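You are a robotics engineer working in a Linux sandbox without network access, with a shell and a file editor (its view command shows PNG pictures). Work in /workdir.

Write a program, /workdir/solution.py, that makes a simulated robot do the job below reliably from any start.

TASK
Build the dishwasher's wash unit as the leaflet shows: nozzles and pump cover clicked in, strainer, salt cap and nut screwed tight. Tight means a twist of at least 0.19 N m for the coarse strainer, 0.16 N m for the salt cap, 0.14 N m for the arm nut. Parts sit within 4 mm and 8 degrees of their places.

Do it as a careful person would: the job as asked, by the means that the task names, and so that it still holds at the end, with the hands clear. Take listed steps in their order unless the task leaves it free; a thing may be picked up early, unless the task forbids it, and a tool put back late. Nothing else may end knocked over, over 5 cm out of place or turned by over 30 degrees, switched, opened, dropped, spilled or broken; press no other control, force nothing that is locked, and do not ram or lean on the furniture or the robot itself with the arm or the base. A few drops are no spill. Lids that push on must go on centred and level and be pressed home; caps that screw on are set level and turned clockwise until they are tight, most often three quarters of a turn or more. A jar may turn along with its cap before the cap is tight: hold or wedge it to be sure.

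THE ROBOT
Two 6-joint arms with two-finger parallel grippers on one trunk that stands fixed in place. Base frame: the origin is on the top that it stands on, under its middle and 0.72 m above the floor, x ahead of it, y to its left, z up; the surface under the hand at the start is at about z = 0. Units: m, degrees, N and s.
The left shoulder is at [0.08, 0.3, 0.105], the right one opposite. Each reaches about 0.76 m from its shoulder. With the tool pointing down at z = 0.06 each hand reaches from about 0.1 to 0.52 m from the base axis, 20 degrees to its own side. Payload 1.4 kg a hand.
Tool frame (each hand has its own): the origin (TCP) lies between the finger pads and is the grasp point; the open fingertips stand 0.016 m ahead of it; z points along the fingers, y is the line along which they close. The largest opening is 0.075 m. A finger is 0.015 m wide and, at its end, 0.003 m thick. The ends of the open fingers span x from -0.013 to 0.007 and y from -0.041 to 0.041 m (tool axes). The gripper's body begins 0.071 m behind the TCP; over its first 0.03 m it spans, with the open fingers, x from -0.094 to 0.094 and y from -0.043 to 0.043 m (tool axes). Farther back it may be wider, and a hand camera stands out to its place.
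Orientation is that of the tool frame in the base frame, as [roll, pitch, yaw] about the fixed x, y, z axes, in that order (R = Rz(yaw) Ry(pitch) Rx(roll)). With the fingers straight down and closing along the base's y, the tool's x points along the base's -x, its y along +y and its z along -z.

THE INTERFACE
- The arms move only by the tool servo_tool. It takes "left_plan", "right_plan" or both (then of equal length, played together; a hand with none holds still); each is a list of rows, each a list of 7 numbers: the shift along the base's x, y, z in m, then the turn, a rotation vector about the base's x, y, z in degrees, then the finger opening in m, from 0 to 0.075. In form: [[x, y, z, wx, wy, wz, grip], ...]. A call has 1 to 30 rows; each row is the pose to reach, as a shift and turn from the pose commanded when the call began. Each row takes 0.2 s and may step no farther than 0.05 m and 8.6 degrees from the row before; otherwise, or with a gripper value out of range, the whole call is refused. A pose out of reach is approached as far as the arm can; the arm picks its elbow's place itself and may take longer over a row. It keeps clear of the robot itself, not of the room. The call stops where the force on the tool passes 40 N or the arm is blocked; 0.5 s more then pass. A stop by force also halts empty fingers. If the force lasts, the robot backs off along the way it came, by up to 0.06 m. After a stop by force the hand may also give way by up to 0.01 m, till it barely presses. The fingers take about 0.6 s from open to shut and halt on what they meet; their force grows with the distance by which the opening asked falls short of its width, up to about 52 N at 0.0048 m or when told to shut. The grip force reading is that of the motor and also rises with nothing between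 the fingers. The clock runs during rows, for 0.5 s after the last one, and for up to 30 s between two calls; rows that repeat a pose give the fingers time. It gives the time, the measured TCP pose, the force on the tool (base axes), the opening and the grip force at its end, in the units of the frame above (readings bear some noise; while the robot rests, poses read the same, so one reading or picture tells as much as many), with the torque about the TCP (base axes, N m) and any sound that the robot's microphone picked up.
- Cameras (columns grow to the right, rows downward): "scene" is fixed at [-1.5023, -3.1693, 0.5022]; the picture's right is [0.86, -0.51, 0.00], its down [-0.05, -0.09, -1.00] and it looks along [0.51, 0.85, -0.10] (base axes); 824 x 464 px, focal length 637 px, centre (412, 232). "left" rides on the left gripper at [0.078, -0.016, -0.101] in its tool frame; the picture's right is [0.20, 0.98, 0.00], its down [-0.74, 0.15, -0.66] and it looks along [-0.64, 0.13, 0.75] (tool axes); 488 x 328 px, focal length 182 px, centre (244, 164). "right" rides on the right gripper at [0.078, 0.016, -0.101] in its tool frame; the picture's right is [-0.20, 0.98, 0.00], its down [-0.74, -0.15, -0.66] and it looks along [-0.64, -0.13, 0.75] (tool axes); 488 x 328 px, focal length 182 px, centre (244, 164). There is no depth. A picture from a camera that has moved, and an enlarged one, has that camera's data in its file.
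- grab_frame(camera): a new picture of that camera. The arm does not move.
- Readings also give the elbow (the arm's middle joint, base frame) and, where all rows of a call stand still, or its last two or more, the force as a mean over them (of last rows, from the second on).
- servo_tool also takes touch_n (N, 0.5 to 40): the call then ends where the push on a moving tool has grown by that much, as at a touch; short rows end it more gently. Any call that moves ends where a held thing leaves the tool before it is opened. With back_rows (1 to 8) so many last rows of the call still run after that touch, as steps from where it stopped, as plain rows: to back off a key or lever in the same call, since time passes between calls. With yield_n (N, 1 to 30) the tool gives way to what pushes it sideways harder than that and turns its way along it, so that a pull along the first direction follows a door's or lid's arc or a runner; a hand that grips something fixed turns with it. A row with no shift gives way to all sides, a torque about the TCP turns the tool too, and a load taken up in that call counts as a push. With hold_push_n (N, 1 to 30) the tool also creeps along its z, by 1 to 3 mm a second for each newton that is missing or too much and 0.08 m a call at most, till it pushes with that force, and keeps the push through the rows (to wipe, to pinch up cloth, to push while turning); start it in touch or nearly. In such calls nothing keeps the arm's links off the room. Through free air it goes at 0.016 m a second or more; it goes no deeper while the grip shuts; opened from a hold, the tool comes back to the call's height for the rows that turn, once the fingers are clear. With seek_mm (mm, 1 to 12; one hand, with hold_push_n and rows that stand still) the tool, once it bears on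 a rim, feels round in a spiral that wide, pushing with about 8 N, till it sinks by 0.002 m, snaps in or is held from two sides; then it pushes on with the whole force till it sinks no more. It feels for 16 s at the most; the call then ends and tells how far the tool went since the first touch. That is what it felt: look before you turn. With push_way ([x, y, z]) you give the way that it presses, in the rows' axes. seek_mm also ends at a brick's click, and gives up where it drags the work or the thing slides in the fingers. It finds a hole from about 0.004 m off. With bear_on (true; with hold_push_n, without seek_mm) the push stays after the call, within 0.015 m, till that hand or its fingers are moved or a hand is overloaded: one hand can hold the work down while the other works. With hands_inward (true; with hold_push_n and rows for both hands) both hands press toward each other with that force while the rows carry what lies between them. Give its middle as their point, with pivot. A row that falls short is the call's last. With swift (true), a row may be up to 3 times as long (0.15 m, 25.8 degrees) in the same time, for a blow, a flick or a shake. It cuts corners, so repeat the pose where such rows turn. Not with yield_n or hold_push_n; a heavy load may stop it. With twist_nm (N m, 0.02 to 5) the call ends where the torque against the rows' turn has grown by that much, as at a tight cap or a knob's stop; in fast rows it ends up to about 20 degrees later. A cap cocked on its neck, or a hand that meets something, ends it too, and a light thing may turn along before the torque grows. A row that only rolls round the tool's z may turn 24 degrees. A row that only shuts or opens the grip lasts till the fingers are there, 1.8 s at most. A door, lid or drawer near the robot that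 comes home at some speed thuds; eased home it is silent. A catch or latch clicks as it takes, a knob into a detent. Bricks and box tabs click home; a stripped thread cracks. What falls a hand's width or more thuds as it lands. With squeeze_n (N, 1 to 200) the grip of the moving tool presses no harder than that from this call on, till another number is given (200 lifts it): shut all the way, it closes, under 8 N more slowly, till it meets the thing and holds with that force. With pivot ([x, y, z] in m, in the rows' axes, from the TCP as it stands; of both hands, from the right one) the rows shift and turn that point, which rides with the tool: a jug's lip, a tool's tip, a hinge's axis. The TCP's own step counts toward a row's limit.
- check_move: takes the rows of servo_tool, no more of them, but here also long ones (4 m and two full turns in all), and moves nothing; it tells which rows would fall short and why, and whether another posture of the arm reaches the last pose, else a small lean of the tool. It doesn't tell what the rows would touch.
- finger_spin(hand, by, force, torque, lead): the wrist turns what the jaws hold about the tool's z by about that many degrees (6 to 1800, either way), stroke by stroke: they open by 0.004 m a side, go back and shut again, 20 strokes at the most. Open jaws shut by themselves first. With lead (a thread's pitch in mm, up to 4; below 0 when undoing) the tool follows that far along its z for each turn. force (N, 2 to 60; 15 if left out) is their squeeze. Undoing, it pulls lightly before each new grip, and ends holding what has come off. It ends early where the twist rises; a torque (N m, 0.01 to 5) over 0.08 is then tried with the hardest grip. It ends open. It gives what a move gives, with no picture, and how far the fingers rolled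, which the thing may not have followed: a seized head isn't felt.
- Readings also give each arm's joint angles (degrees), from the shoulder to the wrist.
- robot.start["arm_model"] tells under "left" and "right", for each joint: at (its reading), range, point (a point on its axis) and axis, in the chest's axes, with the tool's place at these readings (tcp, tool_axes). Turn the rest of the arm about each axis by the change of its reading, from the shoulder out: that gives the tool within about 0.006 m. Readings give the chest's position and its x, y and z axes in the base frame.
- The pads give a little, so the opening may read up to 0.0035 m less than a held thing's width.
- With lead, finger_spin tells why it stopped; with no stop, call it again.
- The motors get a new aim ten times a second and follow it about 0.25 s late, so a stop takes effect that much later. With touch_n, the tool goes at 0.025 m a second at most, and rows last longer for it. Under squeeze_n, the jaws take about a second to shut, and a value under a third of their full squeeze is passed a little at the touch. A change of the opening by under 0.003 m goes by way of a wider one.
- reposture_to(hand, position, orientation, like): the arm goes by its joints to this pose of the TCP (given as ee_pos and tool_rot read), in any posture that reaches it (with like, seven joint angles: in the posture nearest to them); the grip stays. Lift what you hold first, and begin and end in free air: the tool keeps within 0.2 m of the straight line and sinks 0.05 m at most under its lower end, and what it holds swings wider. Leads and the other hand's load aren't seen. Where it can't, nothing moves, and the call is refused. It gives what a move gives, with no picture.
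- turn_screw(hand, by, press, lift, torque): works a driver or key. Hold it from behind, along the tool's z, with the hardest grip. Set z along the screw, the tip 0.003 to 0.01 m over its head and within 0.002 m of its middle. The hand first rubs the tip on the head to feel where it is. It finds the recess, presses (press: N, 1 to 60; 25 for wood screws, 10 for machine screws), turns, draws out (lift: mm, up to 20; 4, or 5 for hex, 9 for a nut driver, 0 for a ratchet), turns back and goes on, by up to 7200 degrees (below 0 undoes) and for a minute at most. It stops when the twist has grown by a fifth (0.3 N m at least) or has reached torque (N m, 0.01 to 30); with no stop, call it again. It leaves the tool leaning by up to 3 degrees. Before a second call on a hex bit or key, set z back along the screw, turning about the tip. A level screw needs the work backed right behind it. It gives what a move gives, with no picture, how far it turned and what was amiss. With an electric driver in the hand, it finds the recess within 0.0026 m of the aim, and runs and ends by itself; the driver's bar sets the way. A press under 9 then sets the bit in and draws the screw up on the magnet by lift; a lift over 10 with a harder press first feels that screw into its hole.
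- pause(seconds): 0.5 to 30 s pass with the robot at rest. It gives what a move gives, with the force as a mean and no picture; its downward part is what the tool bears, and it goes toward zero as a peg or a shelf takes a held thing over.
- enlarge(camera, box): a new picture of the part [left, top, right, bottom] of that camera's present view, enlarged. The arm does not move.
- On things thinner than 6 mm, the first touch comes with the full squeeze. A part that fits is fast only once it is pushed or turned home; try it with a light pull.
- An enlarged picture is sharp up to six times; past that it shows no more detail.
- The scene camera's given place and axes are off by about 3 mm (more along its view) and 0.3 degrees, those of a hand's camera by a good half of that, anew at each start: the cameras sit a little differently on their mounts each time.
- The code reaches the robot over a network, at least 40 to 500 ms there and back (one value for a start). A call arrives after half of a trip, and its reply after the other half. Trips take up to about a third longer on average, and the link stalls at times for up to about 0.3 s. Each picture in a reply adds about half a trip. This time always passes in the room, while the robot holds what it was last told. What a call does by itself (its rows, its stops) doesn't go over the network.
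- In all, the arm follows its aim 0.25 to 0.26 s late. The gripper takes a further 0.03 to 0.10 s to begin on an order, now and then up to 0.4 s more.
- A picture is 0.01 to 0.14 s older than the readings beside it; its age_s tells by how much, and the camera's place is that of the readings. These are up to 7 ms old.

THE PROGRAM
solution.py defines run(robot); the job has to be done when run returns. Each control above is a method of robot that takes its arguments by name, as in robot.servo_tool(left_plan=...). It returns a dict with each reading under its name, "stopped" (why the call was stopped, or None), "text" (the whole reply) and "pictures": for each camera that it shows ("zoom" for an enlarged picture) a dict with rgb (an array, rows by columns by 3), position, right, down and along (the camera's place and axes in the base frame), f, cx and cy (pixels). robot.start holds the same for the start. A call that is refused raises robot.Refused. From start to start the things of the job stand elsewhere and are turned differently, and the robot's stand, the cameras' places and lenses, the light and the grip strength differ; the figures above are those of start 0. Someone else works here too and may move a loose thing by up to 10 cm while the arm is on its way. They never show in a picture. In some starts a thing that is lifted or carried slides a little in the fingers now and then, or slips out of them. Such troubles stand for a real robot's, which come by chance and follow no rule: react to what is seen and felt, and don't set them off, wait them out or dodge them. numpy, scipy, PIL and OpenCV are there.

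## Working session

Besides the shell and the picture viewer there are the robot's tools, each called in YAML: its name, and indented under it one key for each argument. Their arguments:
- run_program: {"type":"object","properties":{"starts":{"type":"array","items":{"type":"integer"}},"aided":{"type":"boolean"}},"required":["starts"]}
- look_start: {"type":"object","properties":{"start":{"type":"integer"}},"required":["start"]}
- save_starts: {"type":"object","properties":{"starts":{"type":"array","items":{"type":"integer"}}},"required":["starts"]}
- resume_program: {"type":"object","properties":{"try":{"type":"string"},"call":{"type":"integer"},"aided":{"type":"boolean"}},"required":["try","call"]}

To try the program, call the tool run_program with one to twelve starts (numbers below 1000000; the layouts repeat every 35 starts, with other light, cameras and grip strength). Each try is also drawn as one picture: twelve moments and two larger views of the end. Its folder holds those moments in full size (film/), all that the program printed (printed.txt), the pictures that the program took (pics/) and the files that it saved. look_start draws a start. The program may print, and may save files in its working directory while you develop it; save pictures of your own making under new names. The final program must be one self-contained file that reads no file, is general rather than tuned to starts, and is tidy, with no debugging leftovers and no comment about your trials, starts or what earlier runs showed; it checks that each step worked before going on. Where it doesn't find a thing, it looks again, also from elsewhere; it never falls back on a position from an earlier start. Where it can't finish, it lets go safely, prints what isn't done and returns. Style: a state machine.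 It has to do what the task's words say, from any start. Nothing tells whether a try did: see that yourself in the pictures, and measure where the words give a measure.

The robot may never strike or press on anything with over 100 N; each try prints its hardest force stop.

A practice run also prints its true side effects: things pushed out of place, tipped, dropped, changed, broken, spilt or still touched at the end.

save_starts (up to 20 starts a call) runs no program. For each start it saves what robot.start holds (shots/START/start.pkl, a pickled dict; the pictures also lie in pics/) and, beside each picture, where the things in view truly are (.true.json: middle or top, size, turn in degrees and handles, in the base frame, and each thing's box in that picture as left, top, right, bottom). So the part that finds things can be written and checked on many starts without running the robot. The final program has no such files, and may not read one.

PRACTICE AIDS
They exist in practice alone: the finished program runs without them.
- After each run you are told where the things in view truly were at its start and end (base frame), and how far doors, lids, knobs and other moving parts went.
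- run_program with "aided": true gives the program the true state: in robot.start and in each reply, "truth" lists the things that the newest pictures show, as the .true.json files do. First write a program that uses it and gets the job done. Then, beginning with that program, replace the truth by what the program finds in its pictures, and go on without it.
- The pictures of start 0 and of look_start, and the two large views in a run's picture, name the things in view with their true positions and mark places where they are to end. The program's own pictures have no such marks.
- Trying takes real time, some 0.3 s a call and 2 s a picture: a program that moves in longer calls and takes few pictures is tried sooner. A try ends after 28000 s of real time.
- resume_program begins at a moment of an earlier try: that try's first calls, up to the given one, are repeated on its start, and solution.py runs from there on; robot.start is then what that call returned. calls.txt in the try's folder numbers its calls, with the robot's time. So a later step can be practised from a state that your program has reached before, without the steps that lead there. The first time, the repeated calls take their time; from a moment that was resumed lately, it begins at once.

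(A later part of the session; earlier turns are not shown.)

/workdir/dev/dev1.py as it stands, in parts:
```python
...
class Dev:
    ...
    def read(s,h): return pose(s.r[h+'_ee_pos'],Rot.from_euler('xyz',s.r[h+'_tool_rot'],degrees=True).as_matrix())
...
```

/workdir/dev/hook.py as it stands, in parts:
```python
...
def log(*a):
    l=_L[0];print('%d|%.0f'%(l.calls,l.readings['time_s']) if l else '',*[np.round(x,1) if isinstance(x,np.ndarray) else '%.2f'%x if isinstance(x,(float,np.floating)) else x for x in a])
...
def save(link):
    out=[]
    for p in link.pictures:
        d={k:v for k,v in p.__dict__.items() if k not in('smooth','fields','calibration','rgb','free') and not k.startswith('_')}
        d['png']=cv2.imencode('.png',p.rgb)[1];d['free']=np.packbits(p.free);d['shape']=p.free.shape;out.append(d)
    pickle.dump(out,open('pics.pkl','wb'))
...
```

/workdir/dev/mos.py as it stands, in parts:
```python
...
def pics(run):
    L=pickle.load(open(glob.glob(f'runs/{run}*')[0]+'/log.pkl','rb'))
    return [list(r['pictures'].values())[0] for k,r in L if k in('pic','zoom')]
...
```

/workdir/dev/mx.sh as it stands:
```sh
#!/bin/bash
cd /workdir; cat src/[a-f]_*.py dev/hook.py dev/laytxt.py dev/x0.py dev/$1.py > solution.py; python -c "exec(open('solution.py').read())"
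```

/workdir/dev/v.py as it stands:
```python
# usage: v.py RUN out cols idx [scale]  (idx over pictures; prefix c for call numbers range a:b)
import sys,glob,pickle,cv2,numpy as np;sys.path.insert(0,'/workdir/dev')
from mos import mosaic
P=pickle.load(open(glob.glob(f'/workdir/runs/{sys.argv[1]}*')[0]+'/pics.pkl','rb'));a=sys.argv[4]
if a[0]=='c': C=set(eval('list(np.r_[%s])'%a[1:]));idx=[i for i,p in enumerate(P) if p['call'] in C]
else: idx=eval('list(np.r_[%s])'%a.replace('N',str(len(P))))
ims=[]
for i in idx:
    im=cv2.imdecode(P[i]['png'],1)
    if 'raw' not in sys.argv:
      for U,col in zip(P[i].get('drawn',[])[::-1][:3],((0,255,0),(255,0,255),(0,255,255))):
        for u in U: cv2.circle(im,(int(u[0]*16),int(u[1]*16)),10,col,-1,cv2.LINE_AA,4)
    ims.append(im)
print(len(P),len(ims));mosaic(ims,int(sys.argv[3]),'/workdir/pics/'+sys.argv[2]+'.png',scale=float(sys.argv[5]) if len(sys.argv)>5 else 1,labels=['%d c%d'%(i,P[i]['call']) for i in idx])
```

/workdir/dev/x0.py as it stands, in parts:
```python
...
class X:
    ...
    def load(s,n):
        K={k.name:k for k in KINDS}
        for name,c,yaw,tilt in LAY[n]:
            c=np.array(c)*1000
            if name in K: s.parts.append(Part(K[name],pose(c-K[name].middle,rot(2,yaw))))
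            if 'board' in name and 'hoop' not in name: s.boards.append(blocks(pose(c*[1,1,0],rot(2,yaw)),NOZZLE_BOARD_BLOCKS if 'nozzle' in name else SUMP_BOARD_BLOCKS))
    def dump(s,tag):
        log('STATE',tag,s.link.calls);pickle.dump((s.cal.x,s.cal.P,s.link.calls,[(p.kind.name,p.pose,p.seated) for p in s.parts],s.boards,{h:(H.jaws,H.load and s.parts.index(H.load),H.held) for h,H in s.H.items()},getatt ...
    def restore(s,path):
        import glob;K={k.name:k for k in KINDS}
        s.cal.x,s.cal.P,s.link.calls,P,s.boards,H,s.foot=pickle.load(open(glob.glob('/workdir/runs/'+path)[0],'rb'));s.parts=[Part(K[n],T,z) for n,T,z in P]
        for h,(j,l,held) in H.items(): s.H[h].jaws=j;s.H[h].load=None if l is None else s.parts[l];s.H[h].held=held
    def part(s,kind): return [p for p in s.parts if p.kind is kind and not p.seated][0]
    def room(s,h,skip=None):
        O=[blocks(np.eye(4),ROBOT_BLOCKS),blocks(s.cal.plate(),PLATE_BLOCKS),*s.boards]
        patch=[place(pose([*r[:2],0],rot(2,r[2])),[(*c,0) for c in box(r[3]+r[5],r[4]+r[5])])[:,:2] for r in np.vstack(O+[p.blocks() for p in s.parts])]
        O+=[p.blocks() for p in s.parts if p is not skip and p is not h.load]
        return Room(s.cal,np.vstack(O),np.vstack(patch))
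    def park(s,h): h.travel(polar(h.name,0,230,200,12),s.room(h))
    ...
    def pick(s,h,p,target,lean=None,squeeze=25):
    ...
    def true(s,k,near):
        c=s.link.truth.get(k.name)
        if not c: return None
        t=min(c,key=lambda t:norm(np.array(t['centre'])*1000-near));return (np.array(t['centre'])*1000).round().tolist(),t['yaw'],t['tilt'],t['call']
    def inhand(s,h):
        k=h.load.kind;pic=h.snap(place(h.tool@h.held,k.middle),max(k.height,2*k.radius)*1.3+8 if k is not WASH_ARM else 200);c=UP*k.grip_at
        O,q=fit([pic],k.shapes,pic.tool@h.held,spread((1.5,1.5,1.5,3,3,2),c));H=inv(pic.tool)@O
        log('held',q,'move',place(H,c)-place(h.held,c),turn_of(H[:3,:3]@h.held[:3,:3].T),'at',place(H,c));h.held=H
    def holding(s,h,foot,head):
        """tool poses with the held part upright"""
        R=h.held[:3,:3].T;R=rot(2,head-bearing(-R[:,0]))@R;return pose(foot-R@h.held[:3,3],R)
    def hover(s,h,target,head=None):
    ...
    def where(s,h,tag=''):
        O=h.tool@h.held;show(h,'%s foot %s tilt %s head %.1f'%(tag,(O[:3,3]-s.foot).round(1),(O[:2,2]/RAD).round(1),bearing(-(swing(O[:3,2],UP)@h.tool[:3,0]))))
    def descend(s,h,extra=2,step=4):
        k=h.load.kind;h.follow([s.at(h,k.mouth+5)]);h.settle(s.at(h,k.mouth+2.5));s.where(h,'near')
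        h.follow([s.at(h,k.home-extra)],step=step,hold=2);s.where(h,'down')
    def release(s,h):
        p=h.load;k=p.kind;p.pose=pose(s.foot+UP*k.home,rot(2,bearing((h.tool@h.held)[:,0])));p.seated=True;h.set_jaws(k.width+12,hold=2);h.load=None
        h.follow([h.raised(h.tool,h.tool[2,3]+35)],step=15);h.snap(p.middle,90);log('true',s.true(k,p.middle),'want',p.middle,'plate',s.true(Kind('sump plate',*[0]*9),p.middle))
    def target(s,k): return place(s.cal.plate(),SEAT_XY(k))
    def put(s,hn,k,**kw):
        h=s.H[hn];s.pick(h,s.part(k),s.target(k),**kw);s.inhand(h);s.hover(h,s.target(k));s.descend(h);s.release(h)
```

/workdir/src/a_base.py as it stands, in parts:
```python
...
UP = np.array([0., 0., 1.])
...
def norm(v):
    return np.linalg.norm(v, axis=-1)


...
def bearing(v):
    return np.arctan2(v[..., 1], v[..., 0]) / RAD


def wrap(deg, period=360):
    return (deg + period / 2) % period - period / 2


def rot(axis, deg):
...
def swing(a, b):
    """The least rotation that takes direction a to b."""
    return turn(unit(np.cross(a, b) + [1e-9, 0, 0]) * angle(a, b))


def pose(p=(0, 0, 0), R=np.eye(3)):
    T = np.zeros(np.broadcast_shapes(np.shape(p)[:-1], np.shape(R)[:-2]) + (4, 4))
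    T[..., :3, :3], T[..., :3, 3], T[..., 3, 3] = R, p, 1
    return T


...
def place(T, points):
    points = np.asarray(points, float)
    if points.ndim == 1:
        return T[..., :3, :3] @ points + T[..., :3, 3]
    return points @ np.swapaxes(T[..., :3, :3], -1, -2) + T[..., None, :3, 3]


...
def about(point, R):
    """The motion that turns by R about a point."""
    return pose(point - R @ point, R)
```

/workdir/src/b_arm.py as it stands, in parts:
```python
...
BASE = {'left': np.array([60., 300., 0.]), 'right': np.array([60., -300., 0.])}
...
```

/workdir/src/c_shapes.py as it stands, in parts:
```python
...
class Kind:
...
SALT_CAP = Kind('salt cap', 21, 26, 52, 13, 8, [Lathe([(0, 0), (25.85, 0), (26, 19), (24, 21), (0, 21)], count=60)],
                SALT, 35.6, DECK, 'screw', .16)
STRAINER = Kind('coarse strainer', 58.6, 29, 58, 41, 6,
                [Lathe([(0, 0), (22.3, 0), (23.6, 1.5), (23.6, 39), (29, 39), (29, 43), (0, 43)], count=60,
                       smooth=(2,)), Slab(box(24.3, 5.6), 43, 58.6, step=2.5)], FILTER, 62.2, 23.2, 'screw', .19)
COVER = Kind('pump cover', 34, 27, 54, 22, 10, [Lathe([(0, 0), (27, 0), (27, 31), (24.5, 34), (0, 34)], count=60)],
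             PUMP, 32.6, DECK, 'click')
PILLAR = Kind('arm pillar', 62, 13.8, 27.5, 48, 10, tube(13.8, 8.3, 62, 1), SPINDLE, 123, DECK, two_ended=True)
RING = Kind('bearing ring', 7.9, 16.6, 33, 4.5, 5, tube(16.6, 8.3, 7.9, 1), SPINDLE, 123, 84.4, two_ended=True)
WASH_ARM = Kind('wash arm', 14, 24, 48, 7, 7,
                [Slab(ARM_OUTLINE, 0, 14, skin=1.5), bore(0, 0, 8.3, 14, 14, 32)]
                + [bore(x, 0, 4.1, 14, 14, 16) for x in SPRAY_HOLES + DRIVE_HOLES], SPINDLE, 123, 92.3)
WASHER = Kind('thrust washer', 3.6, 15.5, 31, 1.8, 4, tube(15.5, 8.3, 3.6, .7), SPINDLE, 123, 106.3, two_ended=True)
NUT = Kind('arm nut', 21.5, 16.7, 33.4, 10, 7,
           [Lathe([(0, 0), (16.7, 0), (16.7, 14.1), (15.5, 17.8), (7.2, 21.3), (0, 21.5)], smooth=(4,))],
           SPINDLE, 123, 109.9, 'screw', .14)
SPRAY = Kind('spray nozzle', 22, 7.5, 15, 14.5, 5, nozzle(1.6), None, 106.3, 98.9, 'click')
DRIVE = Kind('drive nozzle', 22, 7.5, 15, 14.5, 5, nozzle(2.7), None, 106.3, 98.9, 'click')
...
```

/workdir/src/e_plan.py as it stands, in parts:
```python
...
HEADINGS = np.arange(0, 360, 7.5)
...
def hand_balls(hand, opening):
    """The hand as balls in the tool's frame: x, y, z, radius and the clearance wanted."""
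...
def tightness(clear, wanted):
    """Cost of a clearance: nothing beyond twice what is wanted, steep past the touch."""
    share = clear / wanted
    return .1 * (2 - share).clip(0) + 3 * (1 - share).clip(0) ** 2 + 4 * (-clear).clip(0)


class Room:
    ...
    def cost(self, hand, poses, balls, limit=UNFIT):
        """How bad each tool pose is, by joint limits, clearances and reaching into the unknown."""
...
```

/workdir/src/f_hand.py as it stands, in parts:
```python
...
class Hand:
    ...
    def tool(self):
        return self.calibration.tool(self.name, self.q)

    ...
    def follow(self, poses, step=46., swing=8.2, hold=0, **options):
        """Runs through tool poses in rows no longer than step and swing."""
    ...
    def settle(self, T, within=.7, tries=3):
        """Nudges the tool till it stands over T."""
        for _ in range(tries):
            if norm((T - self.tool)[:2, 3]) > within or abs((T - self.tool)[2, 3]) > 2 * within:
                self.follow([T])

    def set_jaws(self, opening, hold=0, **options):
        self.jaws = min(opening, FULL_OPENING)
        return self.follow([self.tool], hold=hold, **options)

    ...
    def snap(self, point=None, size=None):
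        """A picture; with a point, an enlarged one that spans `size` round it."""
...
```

resume_program:
  try: "018_start11"
  call: 98
  aided: true

```text
start 11: the program ran to its end; ended at 246 s after 59 calls; force stops 0; side effects: none; picture: runs/019_start11/film.png
truly, at the start (base frame, m): sump plate middle [0.28, -0.041, 0.062], turned -91.0 degrees; check valve middle [0.311, 0.364, 0.023], turned 161.0 degrees; mesh sleeve middle [0.242, 0.323, 0.028], turned 152.0 degrees; arm pillar middle [0.532, 0.266, 0.031], turned 56.0 degrees; bearing ring middle [0.35, -0.29, 0.02], turned -90.0 degrees; wash arm middle [0.445, -0.03, 0.019], turned -90.0 degrees; thrust washer middle [0.35, -0.38, 0.018], turned -90.0 degrees; pump cover middle [0.125, 0.079, 0.017], turned 41.0 degrees; coarse strainer middle [0.433, 0.364, 0.038], turned -177.0 degrees; salt cap middle [0.381, 0.281, 0.019], turned 147.0 degrees; arm nut middle [0.138, -0.386, 0.011], turned 88.0 degrees; drive nozzle middle [0.467, -0.295, 0.011], turned 9.0 degrees; spray nozzle middle [0.321, -0.481, 0.011], turned -30.0 degrees; spray nozzle middle [0.516, -0.341, 0.011], turned -54.0 degrees; sump board middle [0.339, 0.276, 0.012], turned -88.0 degrees; nozzle board middle [0.33, -0.335, 0.01], turned -90.0 degrees
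truly, at the end (base frame, m): sump plate middle [0.387, 0.088, 0.062], turned -13.0 degrees; check valve middle [0.47, 0.118, 0.039], turned -144.0 degrees; pump impeller middle [0.324, 0.151, 0.036], turned -66.0 degrees; mesh sleeve middle [0.298, 0.067, 0.042], turned 177.0 degrees; arm pillar middle [0.534, 0.272, 0.031], turned 58.0 degrees; bearing ring middle [0.35, -0.29, 0.02], turned -90.0 degrees; wash arm middle [0.561, 0.083, 0.019], turned -93.0 degrees; thrust washer middle [0.35, -0.38, 0.018], turned -90.0 degrees; pump cover middle [0.125, 0.079, 0.017], turned 41.0 degrees; coarse strainer middle [0.298, 0.067, 0.054], turned 69.0 degrees; salt cap middle [0.381, 0.299, 0.019], turned 143.0 degrees; arm nut middle [0.138, -0.386, 0.011], turned 88.0 degrees; drive nozzle middle [0.467, -0.295, 0.011], turned 9.0 degrees; spray nozzle middle [0.321, -0.481, 0.011], turned -30.0 degrees; spray nozzle middle [0.516, -0.341, 0.011], turned -54.0 degrees; nozzle board middle [0.33, -0.335, 0.01], turned -90.0 degrees
, -0.07, 1.1] o 53.1 53.40
130|199 320 foot [-9.2 22.4 25.3] tilt [ 0.  -3.3] head -25.9 [229.   61.5  75. ] F [0.6 4.9 4.2] T [-0.75, 0.62, 0.29] o 38.3 48.30
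131|201  # servo_tool stopped in row 3 (left hand): the held thing left the tool; the commanded pose is now the measured one stopped in row 3 (left hand): the held thing left the tool; the commanded pose is now the measured one
131|201 340 foot [-14.1  27.7  30.4] tilt [ 1.4 -5.1] head -38.4 [225.4  65.5  80.1] F [ 0.3 -0.1  0.7] T [0.04, 0.03, 0.0] o 0.0 45.90
132|202 360 foot [-11.2  24.1  30.2] tilt [ 2.3 -4.5] head -59.7 [229.4  62.8  79.9] F [-2.2  4.   1.4] T [0.06, -0.02, 0.0] o 0.0 46.40
133|204 380 foot [-9.3 23.1 30.3] tilt [ 3.4 -4. ] head -79.0 [232.7  62.4  80. ] F [-2.1  6.7  2.9] T [0.04, 0.0, 0.01] o 0.0 46.10
134|206 400 foot [-7.6 21.  29.8] tilt [ 4.3 -3.2] head -98.6 [235.6  61.   79.4] F [-2.1  7.9  6. ] T [0.07, 0.0, 0.0] o 0.0 45.70
136|213  # servo_tool  left hand out of reach, approached as far as the arm can: row 21 (row 21: joint 4 at its end (1 is at the shoulder); short by 0.002 m and 4.0 degrees)
141|218 ([283.0, 40.0, 54.0], 79.0, 0, 141) ([367.0, 74.0, 62.0], -5.0, 0, 141)
142|220 regrip foot [-39.5  44.8  29.1] tilt [ 7.3 -8.7] head 38.8 [205.3  77.8  77.9] F [ 2.7 -3.6  2.1] T [-0.03, 0.04, -0.01] o 0.0 43.50
143|222 420 foot [-17.5  26.5  24.3] tilt [ 3.  -5.1] head 19.3 [223.2  63.2  73.9] F [-2.9  3.9  0.4] T [0.0, -0.02, 0.06] o 0.0 43.30
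144|223 440 foot [-18.3  25.3  25.2] tilt [ 4.6 -3.9] head -0.1 [223.8  63.3  74.9] F [-4.7  6.6  2.6] T [0.08, -0.04, 0.06] o 0.0 43.10
145|225 460 foot [-16.5  22.   26.3] tilt [ 5.6 -2.6] head -19.3 [226.5  61.6  76. ] F [-6.1 10.2  5. ] T [0.11, -0.02, 0.09] o 0.0 43.50
146|227 480 foot [  1.2 -18.7  25.2] tilt [4.4 5.5] head -39.8 [243.3  28.4  74.7] F [-5.   7.4  8.6] T [0.02, -0.07, 0.04] o 0.0 43.00
147|229 500 foot [  5.4 -15.1  24. ] tilt [2.2 4.8] head -60.7 [246.   31.7  73.5] F [-4.2  5.1  6.7] T [0.01, 0.0, 0.05] o 0.0 43.10
148|231 520 foot [ 10.  -21.2  17.3] tilt [0.3 4.9] head -80.7 [249.3  25.9  66.8] F [-2.6  1.4  2.4] T [-0.03, -0.04, 0.01] o 0.0 43.60
149|233 540 foot [  9.2 -18.5  14.9] tilt [-0.2  4.2] head -100.5 [248.5  28.   64.5] F [-1.3  0.   1.3] T [0.08, -0.03, -0.01] o 0.0 42.70
156|244 ([298.0, 67.0, 54.0], 69.0, 0, 156) ([387.0, 88.0, 62.0], -13.0, 0, 156)
157|246 regrip foot [-34.6  26.2  18.9] tilt [ 6.3 -4.5] head 38.8 [209.3  63.   68.3] F [ 0.   0.1 -0.1] T [0.0, -0.03, -0.03] o 0.1 45.80
```

```bash
cd /workdir; cut -c1-200 runs/019_start11/printed.txt | head -22
```

```text
99|145 20 foot [-1.2 -0.9 26.7] tilt [0.3 0.4] head -4.5 [237.1  41.   76.5] F [-0.5  0.7  2.2] T [0.02, 0.04, 0.02] o 56.7 21.50
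100|147 40 foot [-0.5 -0.4 26.4] tilt [0.1 0.5] head -24.8 [237.8  42.   76.2] F [-1.6 -0.2  2.7] T [0.22, -0.09, 0.1] o 56.7 20.90
101|148 60 foot [-0.2 -0.7 26.2] tilt [-0.   0.5] head -45.2 [238.1  42.2  76. ] F [-0.2  1.6  3.8] T [-0.13, 0.12, 0.03] o 56.7 21.00
102|150 80 foot [ 0.3 -0.7 26. ] tilt [-0.2  0.6] head -64.9 [238.8  42.5  75.8] F [1.6 0.3 5.4] T [-0.1, 0.35, 0.0] o 56.7 20.80
103|152 100 foot [ 0.9 -0.7 25.5] tilt [-0.8  0.7] head -84.9 [239.4  42.7  75.3] F [ 2.1 -1.2  7.6] T [-0.03, 0.47, 0.05] o 56.7 20.80
104|154 120 foot [ 1.2 -1.1 25.3] tilt [-0.8  0.8] head -102.0 [240.   42.5  75.1] F [-0.3  1.5  7.4] T [-0.74, 0.15, 0.33] o 56.7 22.00
111|165 ([238.0, 45.0, 56.0], -128.0, 0, 111) ([325.0, 72.0, 62.0], -9.0, 0, 111)
112|167 regrip foot [-1.3  3.1 24.2] tilt [-0.  -0.7] head 38.6 [237.   43.2  74. ] F [-1.1  0.8  0.3] T [-0.05, -0.21, -0.05] o 55.7 59.50
113|169 140 foot [-1.7  2.  23.7] tilt [ 0.6 -0.3] head 21.2 [237.   42.8  73.6] F [-2.4  2.1  0.2] T [-0.32, -0.35, 0.11] o 55.7 59.90
114|171 160 foot [-2.3  1.5 23.6] tilt [ 0.6 -0.3] head 0.3 [236.4  42.7  73.4] F [-1.1  0.4  1.9] T [0.29, 0.04, 0.02] o 55.7 60.50
115|173 180 foot [ 5.4 13.6 26.2] tilt [-1.1 -2.5] head -13.6 [242.6  53.2  75.9] F [-5.6  8.4  1.8] T [-0.93, -1.23, 1.09] o 55.7 59.60
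116|175 200 foot [ 1.7  6.1 23.2] tilt [ 0.9 -1.7] head -45.8 [240.9  47.   73. ] F [-0.8  4.8  2.5] T [0.19, -0.3, 0.05] o 55.7 60.20
117|177 220 foot [ 1.9  5.7 23. ] tilt [ 0.5 -1.8] head -60.0 [240.9  46.7  72.9] F [1.  4.2 4.3] T [0.24, -0.3, 0.03] o 55.7 59.80
118|178 240 foot [ 1.7  5.3 22.9] tilt [ 0.3 -1.9] head -79.6 [241.   46.4  72.7] F [-0.7  2.9  5.1] T [0.33, -0.69, 0.04] o 55.7 60.10
119|180 260 foot [ 3.5 -2.9 22.2] tilt [ 0.6 -1.3] head -99.4 [243.4  38.7  72.1] F [-3.1  4.6  4.8] T [-0.02, -1.16, 0.18] o 55.7 59.70
126|191 ([261.0, 45.0, 54.0], 104.0, 0, 126) ([342.0, 86.0, 62.0], 1.0, 0, 126)
127|193 regrip foot [ 6.  -6.7 23.3] tilt [-1.2  1.3] head 40.2 [243.5  35.2  73.1] F [ 1.2 -2.4  0.2] T [-0.06, -0.03, -0.11] o 54.9 59.90
128|195 280 foot [ 1.9 -3.4 23. ] tilt [-1.  1.] head 22.6 [239.2  38.5  72.8] F [0.1 0.6 0.5] T [-0.9, -0.29, 0.28] o 54.5 59.80
129|197 300 foot [-2.5  7.6 21.5] tilt [-0.6 -1.7] head 4.9 [235.1  47.5  71.3] F [-0.   2.6  0.6] T [-0.86, -0.07, 1.1] o 53.1 53.40
130|199 320 foot [-9.2 22.4 25.3] tilt [ 0.  -3.3] head -25.9 [229.   61.5  75. ] F [0.6 4.9 4.2] T [-0.75, 0.62, 0.29] o 38.3 48.30
131|201  # servo_tool stopped in row 3 (left hand): the held thing left the tool; the commanded pose is now the measured one stopped in row 3 (left hand): the held thing left the tool; the commanded p
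131|201 340 foot [-14.1  27.7  30.4] tilt [ 1.4 -5.1] head -38.4 [225.4  65.5  80.1] F [ 0.3 -0.1  0.7] T [0.04, 0.03, 0.0] o 0.0 45.90
```

```bash
cd /workdir; python - <<'E'
s=open('src/e_plan.py').read()
s=s.replace("return .1 * (2 - share).clip(0) + 3 * (1 - share).clip(0) ** 2 + 4 * (-clear).clip(0)","return .1 * (2 - share).clip(0) + wanted * (1 - share).clip(0) ** 2 + 4 * (-clear).clip(0)")
open('src/e_plan.py','w').write(s)
E
cat > dev/x1.py <<'E'
def run(robot):
  d=X(robot)
  try:
    d.restore('018_start11/state_strainer.pkl');d.link.calls=98;h=d.H['left'];d.head=15.
    def z(): return (h.tool@h.held)[2,3]-d.foot[2]
    tot=0;head=15;PL=Kind('sump plate',*[0]*9)
    c=d.room(h).cost('left',d.holding(h,d.foot+UP*23,HEADINGS),hand_balls('left',70));print(dict(zip(wrap(HEADINGS).tolist(),c.round(1).tolist())))
    for stroke in range(7):
        while head>-10:
            T=d.holding(h,d.foot+UP*(z()-2),head-15);r=h.follow([T],hold=2);head-=15;tot+=15;rr=d.link.readings
            print(tot,'z %.1f'%z(),'lag %.1f'%(bearing(-h.tool[:3,0])-head),'F',rr['left_mean force'],rr['left_ft_torque'])
            if 'crack' in r['text']: return
        z0=z();h.set_jaws(70,hold=1);h.follow([d.holding(h,d.foot+UP*(z0+1),a) for a in np.arange(head,61,7.)]);head=60;T=d.holding(h,d.foot+UP*z0,head);h.follow([T]);h.settle(T)
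        h.snap();t=d.true(PL,d.foot);log(d.true(STRAINER,d.foot),t)
        if abs(t[1]+91)>8: break
        h.set_jaws(0,squeeze_n=200)
  finally: save(d.link)
E
dev/mx.sh x1
```

```text
(no output)
```

resume_program:
  try: "018_start11"
  call: 98
  aided: true

```text
start 11: the program ran to its end; ended at 230 s after 57 calls; force stops 0; side effects: du strainer is still touched; picture: runs/020_start11/film.png
truly, at the start (base frame, m): sump plate middle [0.28, -0.041, 0.062], turned -91.0 degrees; check valve middle [0.311, 0.364, 0.023], turned 161.0 degrees; mesh sleeve middle [0.242, 0.323, 0.028], turned 152.0 degrees; arm pillar middle [0.532, 0.266, 0.031], turned 56.0 degrees; bearing ring middle [0.35, -0.29, 0.02], turned -90.0 degrees; wash arm middle [0.445, -0.03, 0.019], turned -90.0 degrees; thrust washer middle [0.35, -0.38, 0.018], turned -90.0 degrees; pump cover middle [0.125, 0.079, 0.017], turned 41.0 degrees; coarse strainer middle [0.433, 0.364, 0.038], turned -177.0 degrees; salt cap middle [0.381, 0.281, 0.019], turned 147.0 degrees; arm nut middle [0.138, -0.386, 0.011], turned 88.0 degrees; drive nozzle middle [0.467, -0.295, 0.011], turned 9.0 degrees; spray nozzle middle [0.321, -0.481, 0.011], turned -30.0 degrees; spray nozzle middle [0.516, -0.341, 0.011], turned -54.0 degrees; sump board middle [0.339, 0.276, 0.012], turned -88.0 degrees; nozzle board middle [0.33, -0.335, 0.01], turned -90.0 degrees
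truly, at the end (base frame, m): sump plate middle [0.211, -0.045, 0.062], turned -142.0 degrees; pump impeller middle [0.3, -0.037, 0.036], turned 165.0 degrees; mesh sleeve middle [0.251, 0.037, 0.042], turned 91.0 degrees; arm pillar middle [0.532, 0.266, 0.031], turned 56.0 degrees; bearing ring middle [0.35, -0.29, 0.02], turned -90.0 degrees; wash arm middle [0.445, -0.03, 0.019], turned -90.0 degrees; thrust washer middle [0.35, -0.38, 0.018], turned -90.0 degrees; pump cover middle [0.125, 0.079, 0.017], turned 41.0 degrees; coarse strainer middle [0.251, 0.037, 0.054], turned -60.0 degrees; salt cap middle [0.381, 0.281, 0.019], turned 147.0 degrees; arm nut middle [0.138, -0.386, 0.011], turned 88.0 degrees; spray nozzle middle [0.131, 0.029, 0.008], turned 83.0 degrees; drive nozzle middle [0.467, -0.295, 0.011], turned 9.0 degrees; spray nozzle middle [0.321, -0.481, 0.011], turned -30.0 degrees; spray nozzle middle [0.516, -0.341, 0.011], turned -54.0 degrees; arm rest middle [0.445, -0.03, 0.006], turned -90.0 degrees
{0.0: 0.2, 7.5: 0.2, 15.0: 0.1, 22.5: 0.1, 30.0: 0.1, 37.5: 0.1, 45.0: 0.1, 52.5: 0.2, 60.0: 0.5, 67.5: 1000.0, 75.0: 1000.0, 82.5: 1000.0, 90.0: 1000.0, 97.5: 1000.0, 105.0: 1000.0, 112.5: 1000.0, 120.0: 1000.0, 127.5: 1000.0, 135.0: 1000.0, 142.5: 1000.0, 150.0: 1000.0, 157.5: 1000.0, 165.0: 1000.0, 172.5: 1000.0, -180.0: 2.8, -172.5: 0.4, -165.0: 0.2, -157.5: 0.1, -150.0: 0.1, -142.5: 0.1, -135.0: 0.2, -127.5: 0.2, -120.0: 0.3, -112.5: 3.0, -105.0: 23.4, -97.5: 14.1, -90.0: 4.6, -82.5: 4.3, -75.0: 0.5, -67.5: 0.2, -60.0: 0.2, -52.5: 0.4, -45.0: 4.4, -37.5: 4.7, -30.0: 13.9, -22.5: 24.8, -15.0: 3.2, -7.5: 0.3}
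15 z 26.6 lag 0.7 F [-1.05, 1.15, 2.34] [-0.08, -0.01, 0.02]
30 z 26.4 lag -0.1 F [-0.89, 0.4, 2.95] [-0.02, 0.02, 0.03]
107|155 ([241.0, 42.0, 57.0], -129.0, 0, 107) ([280.0, -41.0, 62.0], -91.0, 0, 107)
45 z 26.2 lag 0.6 F [0.59, -0.31, 1.15] [0.22, 0.13, -0.02]
60 z 26.1 lag 0.5 F [-0.02, -1.43, 1.82] [0.51, 0.2, 0.01]
75 z 25.9 lag -0.2 F [-0.48, -1.08, 2.87] [0.38, -0.08, 0.07]
90 z 25.9 lag 0.0 F [0.35, -2.04, 5.36] [0.42, 0.01, -0.01]
105 z 25.6 lag -0.1 F [0.1, -2.02, 6.36] [0.38, -0.11, -0.02]
117|172 ([241.0, 42.0, 56.0], 156.0, 0, 117) ([280.0, -41.0, 62.0], -91.0, 0, 117)
120 z 25.3 lag 1.2 F [2.26, -1.66, 0.92] [0.56, 0.73, 0.0]
135 z 25.0 lag 0.4 F [2.56, -2.6, 1.98] [0.94, 0.85, 0.0]
150 z 24.9 lag -0.0 F [2.2, -2.51, 3.75] [0.77, 0.37, 0.08]
165 z 24.4 lag -0.4 F [0.99, -4.0, 5.01] [1.35, 0.26, 0.06]
180 z 24.3 lag -0.7 F [-1.29, 0.01, 2.91] [0.12, -0.11, 0.05]
129|190 ([241.0, 42.0, 55.0], 81.0, 0, 129) ([280.0, -41.0, 62.0], -91.0, 0, 129)
195 z 24.9 lag 0.6 F [-0.1, 0.01, 0.1] [0.17, 0.16, 0.01]
210 z 24.7 lag 0.4 F [0.63, -1.45, 1.78] [0.51, 0.28, 0.04]
225 z 24.5 lag 0.7 F [0.95, -3.99, 3.76] [1.1, 0.37, 0.06]
240 z 24.2 lag -0.5 F [-0.3, -1.21, 3.4] [0.39, 0.05, 0.01]
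255 z 24.0 lag 0.6 F [-0.72, 1.06, 3.47] [-0.05, 0.02, 0.2]
142|209 ([241.0, 42.0, 54.0], 7.0, 0, 142) ([280.0, -41.0, 62.0], -91.0, 0, 142)
270 z 23.8 lag 2.1 F [0.13, -1.53, 1.84] [0.65, 0.47, 0.34]
285 z 23.6 lag 6.2 F [-1.49, 1.42, 1.83] [-0.08, 0.01, 1.34]
300 z 23.6 lag 2.0 F [0.05, 2.42, 2.76] [-0.26, -0.09, 1.45]
315 z 23.5 lag -0.3 F [0.89, 1.24, 4.71] [-0.21, 0.0, 1.45]
330 z 23.7 lag 3.0 F [2.97, 1.22, 5.61] [-0.04, 0.03, 1.68]
155|229 ([251.0, 37.0, 54.0], -60.0, 0, 155) ([211.0, -45.0, 62.0], -142.0, 0, 155)
```

```bash
cd /workdir
cat >> dev/x0.py <<'E'
    def screw(s,h,stop=.3,until=None,first=True):
        k=h.load.kind;z=lambda:(h.tool@h.held)[2,3]-s.foot[2];room=s.room(h);tot=0;n=h.name
        A=s.head+np.arange(-200,201,5.);c=room.cost(n,s.holding(h,s.foot+UP*k.home,A),hand_balls(n,min(75,k.width+10)))+room.cost(n,s.holding(h,s.foot+UP*k.home,A),hand_balls(n,k.width));ok=c<max(3,c[40]+1);i=j=40
        while i>0 and ok[i-1]: i-=1
        while j<80 and ok[j+1]: j+=1
        lo,hi=A[i],min(A[j],A[i]+150);head=s.head;log('range',lo,A[j],c[40])
        while tot<900:
            z0=z();a=np.arange(head-6,lo,-6.)
            if len(a):
                r=h.follow([s.holding(h,s.foot+UP*(z0-2-(head-b)/360*4),b) for b in a],hold=2,twist_nm=stop);now=bearing(-(swing((h.tool@h.held)[:3,2],UP)@h.tool[:3,0]));tot+=wrap(head-now);s.where(h,'stroke %.0f'%tot)
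                if r['stopped']: s.head=now;return
            z0=z();h.set_jaws(k.width+10,hold=1);h.follow([s.holding(h,s.foot+UP*(z0+.5),b) for b in np.r_[np.arange(lo,hi,8.),hi]]);head=hi;h.settle(s.holding(h,s.foot+UP*z0,head),1,2);h.set_jaws(0);s.where(h,'regrip')
    def more(s,h,steps,d=4):
        z0=(h.tool@h.held)[2,3]-s.foot[2];T=h.tool
        for i in range(steps):
            h.follow([about(s.foot,rot(2,-d))@h.tool],hold=2);s.where(h,'more')
    def press(s,h,steps,d=3):
        for i in range(steps):
            r=h.follow([pose(-UP*d)@h.tool],hold=2);s.where(h,'press')
            if 'click' in r['text'] or r['stopped']: break
E
cat > dev/x1.py <<'E'
def run(robot):
  d=X(robot)
  try:
    d.restore('018_start11/state_strainer.pkl');d.link.calls=142;h=d.H['left'];d.release(h)
    k=SALT_CAP;d.pick(h,d.part(k),d.target(k));d.inhand(h);d.hover(h,d.target(k));d.descend(h,extra=-2);d.screw(h);d.more(h,2);d.release(h);d.dump('cap')
    k=COVER;d.pick(h,d.part(k),d.target(k),squeeze=40);d.inhand(h);d.hover(h,d.target(k));d.descend(h,extra=0);d.press(h,10);d.release(h);d.dump('cover')
    d.put('left',PILLAR);d.park(h);d.dump('pillar')
    d.put('right',RING);d.dump('ring')
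  finally: save(d.link)
E
dev/mx.sh x1
```

```text
(no output)
```

resume_program:
  try: "020_start11"
  call: 142
  aided: true

```text
start 11: the program ran to its end; ended at 401 s after 112 calls; force stops 0; side effects: none; picture: runs/021_start11/film.png
truly, at the start (base frame, m): sump plate middle [0.28, -0.041, 0.062], turned -91.0 degrees; check valve middle [0.311, 0.364, 0.023], turned 161.0 degrees; mesh sleeve middle [0.242, 0.323, 0.028], turned 152.0 degrees; arm pillar middle [0.532, 0.266, 0.031], turned 56.0 degrees; bearing ring middle [0.35, -0.29, 0.02], turned -90.0 degrees; wash arm middle [0.445, -0.03, 0.019], turned -90.0 degrees; thrust washer middle [0.35, -0.38, 0.018], turned -90.0 degrees; pump cover middle [0.125, 0.079, 0.017], turned 41.0 degrees; coarse strainer middle [0.433, 0.364, 0.038], turned -177.0 degrees; salt cap middle [0.381, 0.281, 0.019], turned 147.0 degrees; arm nut middle [0.138, -0.386, 0.011], turned 88.0 degrees; drive nozzle middle [0.467, -0.295, 0.011], turned 9.0 degrees; spray nozzle middle [0.321, -0.481, 0.011], turned -30.0 degrees; spray nozzle middle [0.516, -0.341, 0.011], turned -54.0 degrees; sump board middle [0.339, 0.276, 0.012], turned -88.0 degrees; nozzle board middle [0.33, -0.335, 0.01], turned -90.0 degrees
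truly, at the end (base frame, m): sump plate middle [0.28, -0.041, 0.062], turned -91.0 degrees; check valve middle [0.327, -0.116, 0.039], turned 141.0 degrees; mesh sleeve middle [0.241, 0.042, 0.042], turned 140.0 degrees; arm pillar middle [0.28, -0.041, 0.053], turned -15.0 degrees; bearing ring middle [0.28, -0.041, 0.088], turned -112.0 degrees; wash arm middle [0.445, -0.03, 0.019], turned -90.0 degrees; thrust washer middle [0.35, -0.38, 0.018], turned -90.0 degrees; pump cover middle [0.329, 0.034, 0.039], turned 142.0 degrees; coarse strainer middle [0.241, 0.042, 0.054], turned 7.0 degrees; salt cap middle [0.238, -0.122, 0.036], turned 59.0 degrees; arm nut middle [0.138, -0.386, 0.011], turned 88.0 degrees; spray nozzle middle [0.24, -0.315, 0.023], turned -135.0 degrees; spray nozzle middle [0.159, -0.244, 0.011], turned 74.0 degrees; spray nozzle middle [0.321, -0.481, 0.011], turned -30.0 degrees; spray nozzle middle [0.149, -0.152, 0.011], turned 19.0 degrees; drive nozzle middle [0.263, -0.2, 0.011], turned -89.0 degrees
0.4 14.3] T [0.32, 0.12, 0.05] o 52.7 34.90
213|336 press foot [ 0.9 -1.5 20.5] tilt [-1.3  1. ] head -37.0 [325.   34.5  46.5] F [-2.2  0.1 15.1] T [0.39, 0.04, 0.08] o 52.7 35.20
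216|339 true ([329.0, 34.0, 39.0], 142.0, 0, 216) want [327.3  33.7  38.8] plate ([280.0, -41.0, 62.0], -91.0, 0, 216)
216|339 STATE cover 216
217|339 plan arm pillar left lean 25.00 head 315.00 0.08 0.21
217|339 travel left cost 0.5 top 101
219|344 pick fit 0.78 [-2.4  2.3 -2.5  0.5 -0.5  0. ] ([532.0, 266.0, 31.0], 56.0, 0, 219)
222|349 shut [524.8 264.6  49.6] F [-0.5 -0.1  0.1] T [0.02, 0.0, -0.01] o 26.9 23.70
224|351 held 0.78 move [-0.3  0.7  0.4] [-0.4 -0.   0.2] at [-2.2  0.   5.7]
224|351 head 300.00 0.22 ok [  0.  240.  247.5 255.  262.5 270.  277.5 285.  292.5 300.  307.5 315.  322.5 330.  337.5 345.  352.5]
224|351 travel left cost 1.4 top 194
226|356 held 0.88 move [ 1.6 -0.1  3.5] [ 0.2 -0.4 -0.1] at [-0.6 -0.   9.2]
228|356 seat 0.91 [-0.5 -0.3 -0.5]
231|361 near foot [  0.2   0.2 125.8] tilt [-0.2 -0.1] head -60.1 [277.5 -37.3 181.4] F [ 0.3  0.9 -0.8] T [0.01, 0.03, -0.03] o 26.9 24.10
232|367 down foot [-0.6 -0.2 23.2] tilt [-0.  0.] head -60.0 [276.8 -37.6  78.8] F [-0.5  0.2  1.5] T [0.04, -0.05, 0.01] o 26.9 24.30
235|370 true ([280.0, -41.0, 53.0], -15.0, 0, 235) want [279.5 -41.3  52.9] plate ([280.0, -41.0, 62.0], -91.0, 0, 235)
235|370 travel left cost 1.5 top 200
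236|374 STATE pillar 236
237|374 plan bearing ring right lean 15.00 head 157.50 0.05 0.26
237|374 travel right cost 2.9 top 231
239|378 pick fit 0.78 [ 1.5  1.1  4.   0.1 -0.2  0. ] ([350.0, -290.0, 20.0], -90.0, 0, 239)
242|384 shut [ 350.6 -294.    36.3] F [ 0.4 -0.1  0.2] T [0.0, 0.02, -0.03] o 32.7 23.30
244|385 held 0.67 move [ 0.8 -1.1  0.1] [ 0.3  0.1 -0.1] at [ 1.5 -0.5 12. ]
244|385 head 45.00 0.27 ok [  0.    7.5  15.   22.5  30.   37.5  45.   52.5  60.   67.5  75.   82.5  90.   97.5 105.  112.5 120.  127.5 330.  337.5 345.  352.5]
244|385 travel right cost 2.1 top 161
246|390 held 0.64 move [ 0. -0. -0.] [-0.1 -0.   0. ] at [ 1.5 -0.5 12. ]
248|390 seat 0.86 [-0.1  1.1 -0.2]
250|394 near foot [ -0.4  -0.  125. ] tilt [0.3 0.4] head 45.1 [278.  -40.7 141.3] F [-1.4 -0.8 -0.5] T [-0.02, 0.01, 0.04] o 32.7 23.80
251|397 down foot [-1.2 -1.5 86.3] tilt [ 0.1 -0.2] head 45.0 [277.1 -42.4 102.6] F [0.  0.8 4. ] T [-0.05, -0.01, 0.03] o 32.7 23.50
254|400 true ([280.0, -41.0, 88.0], -112.0, 0, 254) want [279.9 -39.9  88.1] plate ([280.0, -41.0, 62.0], -91.0, 0, 254)
254|400 STATE ring 254
```

```bash
cd /workdir; cut -c1-210 runs/021_start11/printed.txt | head -52 | grep -v travel | sed 's/foot \[/[/; s/  */ /g'
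```

```text
145|211 true ([241.0, 42.0, 54.0], 7.0, 0, 145) want [239.3 41.6 52.4] plate ([280.0, -41.0, 62.0], -91.0, 0, 145)
146|211 plan salt cap left lean 15.00 head 180.00 0.08 0.21
148|217 pick fit 0.66 [ 1.8 2.5 -2.9 0. -1.3 0. ] ([381.0, 281.0, 19.0], 147.0, 0, 148)
151|222 shut [376.7 280.9 25.7] F [-0. 0.1 0. ] T [-0.02, 0.0, 0.0] o 50.9 21.30
153|224 held 0.80 move [-0.8 0.1 -0.4] [-0.3 -0.8 0.1] at [-1.1 0.1 6.9]
153|224 head 292.50 1.02 ok [ 0. 7.5 187.5 195. 202.5 210. 217.5 255. 262.5 270. 277.5 285. 292.5 300. 307.5 315. 322.5 330. 337.5 345. 352.5]
155|229 held 0.70 move [-0. 0. 0.] [ 0.3 -0.3 -0.1] at [-1.2 0.2 6.9]
157|229 seat 0.83 [-1.6 -0.2 1.1]
159|233 near [-0.2 0.4 39. ] tilt [-0. -0.] head -67.5 [ 235.8 -119.7 59.6] F [-0.5 -0.6 -0.4] T [0.04, 0.0, -0.04] o 50.9 20.60
160|235 down [ 0.2 0. 35. ] tilt [-0.1 0.5] head -67.5 [ 236.2 -119.9 55.6] F [0. 0.7 5. ] T [-0.01, 0.1, -0.01] o 50.9 21.40
160|235 range 252.50 372.50 1.25
161|238 stroke 35 [-0.9 -1.6 27.7] tilt [0. 0.1] head -102.7 [ 236.7 -121.4 48.3] F [-0.8 0.6 2.3] T [0.06, 0.14, 0.07] o 50.9 21.60
166|247 regrip [ 0.5 -0.9 27.8] tilt [-0.3 -0.1] head 12.6 [ 234.9 -124.3 48.4] F [0. 0.7 0. ] T [-0.42, -0.12, -0.04] o 50.8 21.10
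167|252 stroke 149 [-1.1 -3.2 26.1] tilt [-0. 1.1] head -101.0 [ 236.5 -122.6 46.7] F [ 0.8 -1.1 1.4] T [0.18, 0.39, 0.03] o 50.8 21.50
172|262 regrip [ 0.5 -0.7 26.9] tilt [-0.3 0.1] head 12.6 [ 234.9 -124. 47.5] F [ 0.2 -0.5 0.6] T [0.52, 0.12, -0.01] o 50.9 22.60
173|267 stroke 262 [-1. -3. 25.4] tilt [-0.1 0.9] head -100.9 [ 236.6 -122.5 46. ] F [ 0.3 -0.2 0.8] T [0.15, 0.49, 0.03] o 50.9 23.10
178|276 regrip [-0.2 -1. 23.9] tilt [-0.1 0.3] head 12.9 [ 234.3 -124.3 44.5] F [ 0.5 -0.7 0.3] T [0.41, 0.18, 0.0] o 50.8 22.20
179|281 stroke 376 [-0.9 -2.6 22.8] tilt [0.1 0.9] head -101.3 [ 236.7 -122.1 43.3] F [ 0.9 -1. 1.1] T [0.16, 0.39, 0.04] o 50.8 21.80
183|289 regrip [ 0.9 -0.6 22.4] tilt [0.2 0.1] head 12.8 [ 235.5 -123.9 43. ] F [ 0.2 -0.3 0.4] T [0.09, 0.12, 0.03] o 50.9 22.10
184|292 # servo_tool stopped in row 6 (left hand): the torque grew by the amount asked; the commanded pose is now the measured one stopped in row 6 (left hand): the torque grew by the amount asked; the command
184|292 stroke 407 [ 0.1 -1.9 22.3] tilt [-0.3 0.5] head -19.0 [ 234.5 -123.6 42.9] F [ 0.2 0.1 -2.4] T [-0.02, 0.0, -0.08] o 50.9 21.50
185|293 more [ 0. -1.9 22.1] tilt [-0.2 0.5] head -21.5 [ 234.5 -123.4 42.7] F [ 0.4 -1.7 0.4] T [-0.03, 0.04, 0.05] o 50.9 21.00
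186|295 more [-0.1 -2. 22.2] tilt [-0.5 0.8] head -25.3 [ 234.3 -123.3 42.8] F [ 0.2 -2.1 0.5] T [0.12, 0.03, 0.16] o 50.9 21.10
189|298 true ([238.0, -122.0, 36.0], 59.0, 0, 189) want [ 237.2 -122.6 34. ] plate ([280.0, -41.0, 62.0], -91.0, 0, 189)
189|298 STATE cap 189
190|298 plan pump cover left lean 15.00 head 180.00 0.00 0.02
192|304 pick fit 0.73 [-1.5 0.1 0.6 0.1 -0.8 -0. ] ([125.0, 79.0, 17.0], 41.0, 0, 192)
195|309 shut [125.7 79.4 27.9] F [0.2 0.4 0. ] T [0.0, -0.03, 0.06] o 52.7 35.40
197|310 held 0.85 move [-0.6 0.1 -0.5] [-0.5 0.1 0.1] at [-1.8 0. 5.3]
197|310 head 322.50 0.01 ok [ 0. 7.5 15. 22.5 30. 225. 232.5 240. 247.5 292.5 300. 307.5 315. 322.5 330. 337.5 345. 352.5]
199|316 held 0.78 move [-0. 0.1 0.1] [ 0.2 -0.1 -0. ] at [-1.8 0.1 5.4]
201|316 seat 0.90 [-1.8 0.4 -0.6]
202|319 near [-0.6 0.4 36.2] tilt [ 0.1 -0. ] head -37.6 [324.2 35.9 62.4] F [ 0.5 -1.5 -0.2] T [0.04, 0.04, -0.02] o 52.7 34.90
203|321 down [ 0.2 -0.7 25.1] tilt [-0.2 0.3] head -37.2 [324.8 34.9 51.3] F [-0.1 0.1 0.5] T [0.0, 0.04, -0.02] o 52.7 35.10
204|323 press [ 0.3 -0.6 22.6] tilt [-0.2 0.4] head -37.2 [324.9 35. 48.8] F [ 0.6 -0.9 2.6] T [0.05, 0.05, -0.03] o 52.7 34.70
205|324 # servo_tool heard: snap
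205|324 press [ 0.2 -0.7 22.3] tilt [-0.3 0.4] head -37.2 [324.8 35. 48.4] F [ 1. -1.8 2.8] T [0.38, 0.15, 0.07] o 52.7 35.10
206|326 press [ 0.6 -0.8 21.8] tilt [-0.4 0.4] head -37.1 [325.1 34.9 47.9] F [ 0.1 -1.7 3.8] T [0.42, 0.16, 0.07] o 52.7 34.80
207|327 press [ 0.6 -1. 21.6] tilt [-0.6 0.5] head -37.1 [325.1 34.8 47.7] F [-0. -1.5 6.2] T [0.47, 0.02, 0.09] o 52.7 34.10
208|329 press [ 0.5 -1.2 21.4] tilt [-0.7 0.4] head -37.1 [324.9 34.5 47.5] F [ 0.1 -0.7 8.3] T [0.21, 0.11, 0.03] o 52.7 35.10
209|330 press [ 0.7 -1.2 21.1] tilt [-0.8 0.5] head -37.1 [325.1 34.6 47.3] F [-0. -1.4 9.9] T [0.31, 0.07, 0.07] o 52.7 35.20
210|332 press [ 0.9 -1.3 21. ] tilt [-1.1 0.9] head -37.1 [325.1 34.6 47.1] F [-1. -0.7 11.2] T [0.5, 0.02, 0.04] o 52.7 35.60
211|333 press [ 0.9 -1.3 20.8] tilt [-1.1 0.9] head -37.1 [325.1 34.6 46.9] F [-1.7 -0.4 12.9] T [0.14, 0.06, 0.05] o 52.7 34.80
212|334 press [ 0.9 -1.5 20.6] tilt [-1.3 1. ] head -37.0 [325.1 34.5 46.7] F [-1.5 0.4 14.3] T [0.32, 0.12, 0.05] o 52.7 34.90
213|336 press [ 0.9 -1.5 20.5] tilt [-1.3 1. ] head -37.0 [325. 34.5 46.5] F [-2.2 0.1 15.1] T [0.39, 0.04, 0.08] o 52.7 35.20
216|339 true ([329.0, 34.0, 39.0], 142.0, 0, 216) want [327.3 33.7 38.8] plate ([280.0, -41.0, 62.0], -91.0, 0, 216)
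216|339 STATE cover 216
217|339 plan arm pillar left lean 25.00 head 315.00 0.08 0.21
```

```bash
cd /workdir; sed -i "s/SALT, 35.6, DECK, 'screw', .16/SALT, 35.6, 25.5, 'screw', .16/; s/FILTER, 62.2, 23.2, 'screw'/FILTER, 62.2, 24.2, 'screw'/" src/c_shapes.py; sed -i "s/if 'click' in r\['text'\] or r/if 'heard' in r['text'] or r/" dev/x0.py
cat > dev/x1.py <<'E'
def run(robot):
  d=X(robot)
  try:
    d.restore('021_start11/state_ring.pkl');h=d.H['right']
    d.put('right',WASH_ARM);d.dump('arm');d.put('right',WASHER);d.dump('washer')
    k=NUT;d.pick(h,d.part(k),d.target(k));d.inhand(h);d.hover(h,d.target(k));d.descend(h,extra=-2);d.screw(h);d.more(h,5);d.release(h);d.dump('nut')
    A=[p for p in d.parts if p.kind is WASH_ARM][0];log(d.true(WASH_ARM,A.middle),bearing(A.pose[:,0]));A.pose[:3,:3]=rot(2,d.true(WASH_ARM,A.middle)[1])
    for k,x in((SPRAY,48),(DRIVE,162)):
        t=min([place(A.pose,[x*s,0,0])*[1,1,0] for s in(1,-1)],key=lambda t:norm(t-BASE['right']))
        d.pick(h,d.part(k),t,squeeze=40);d.inhand(h);d.hover(h,t);d.descend(h,extra=0);d.press(h,10);d.release(h);d.dump('n%d'%x);log(d.true(WASH_ARM,A.middle))
  finally: save(d.link)
E
dev/mx.sh x1
```

```text
(no output)
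```

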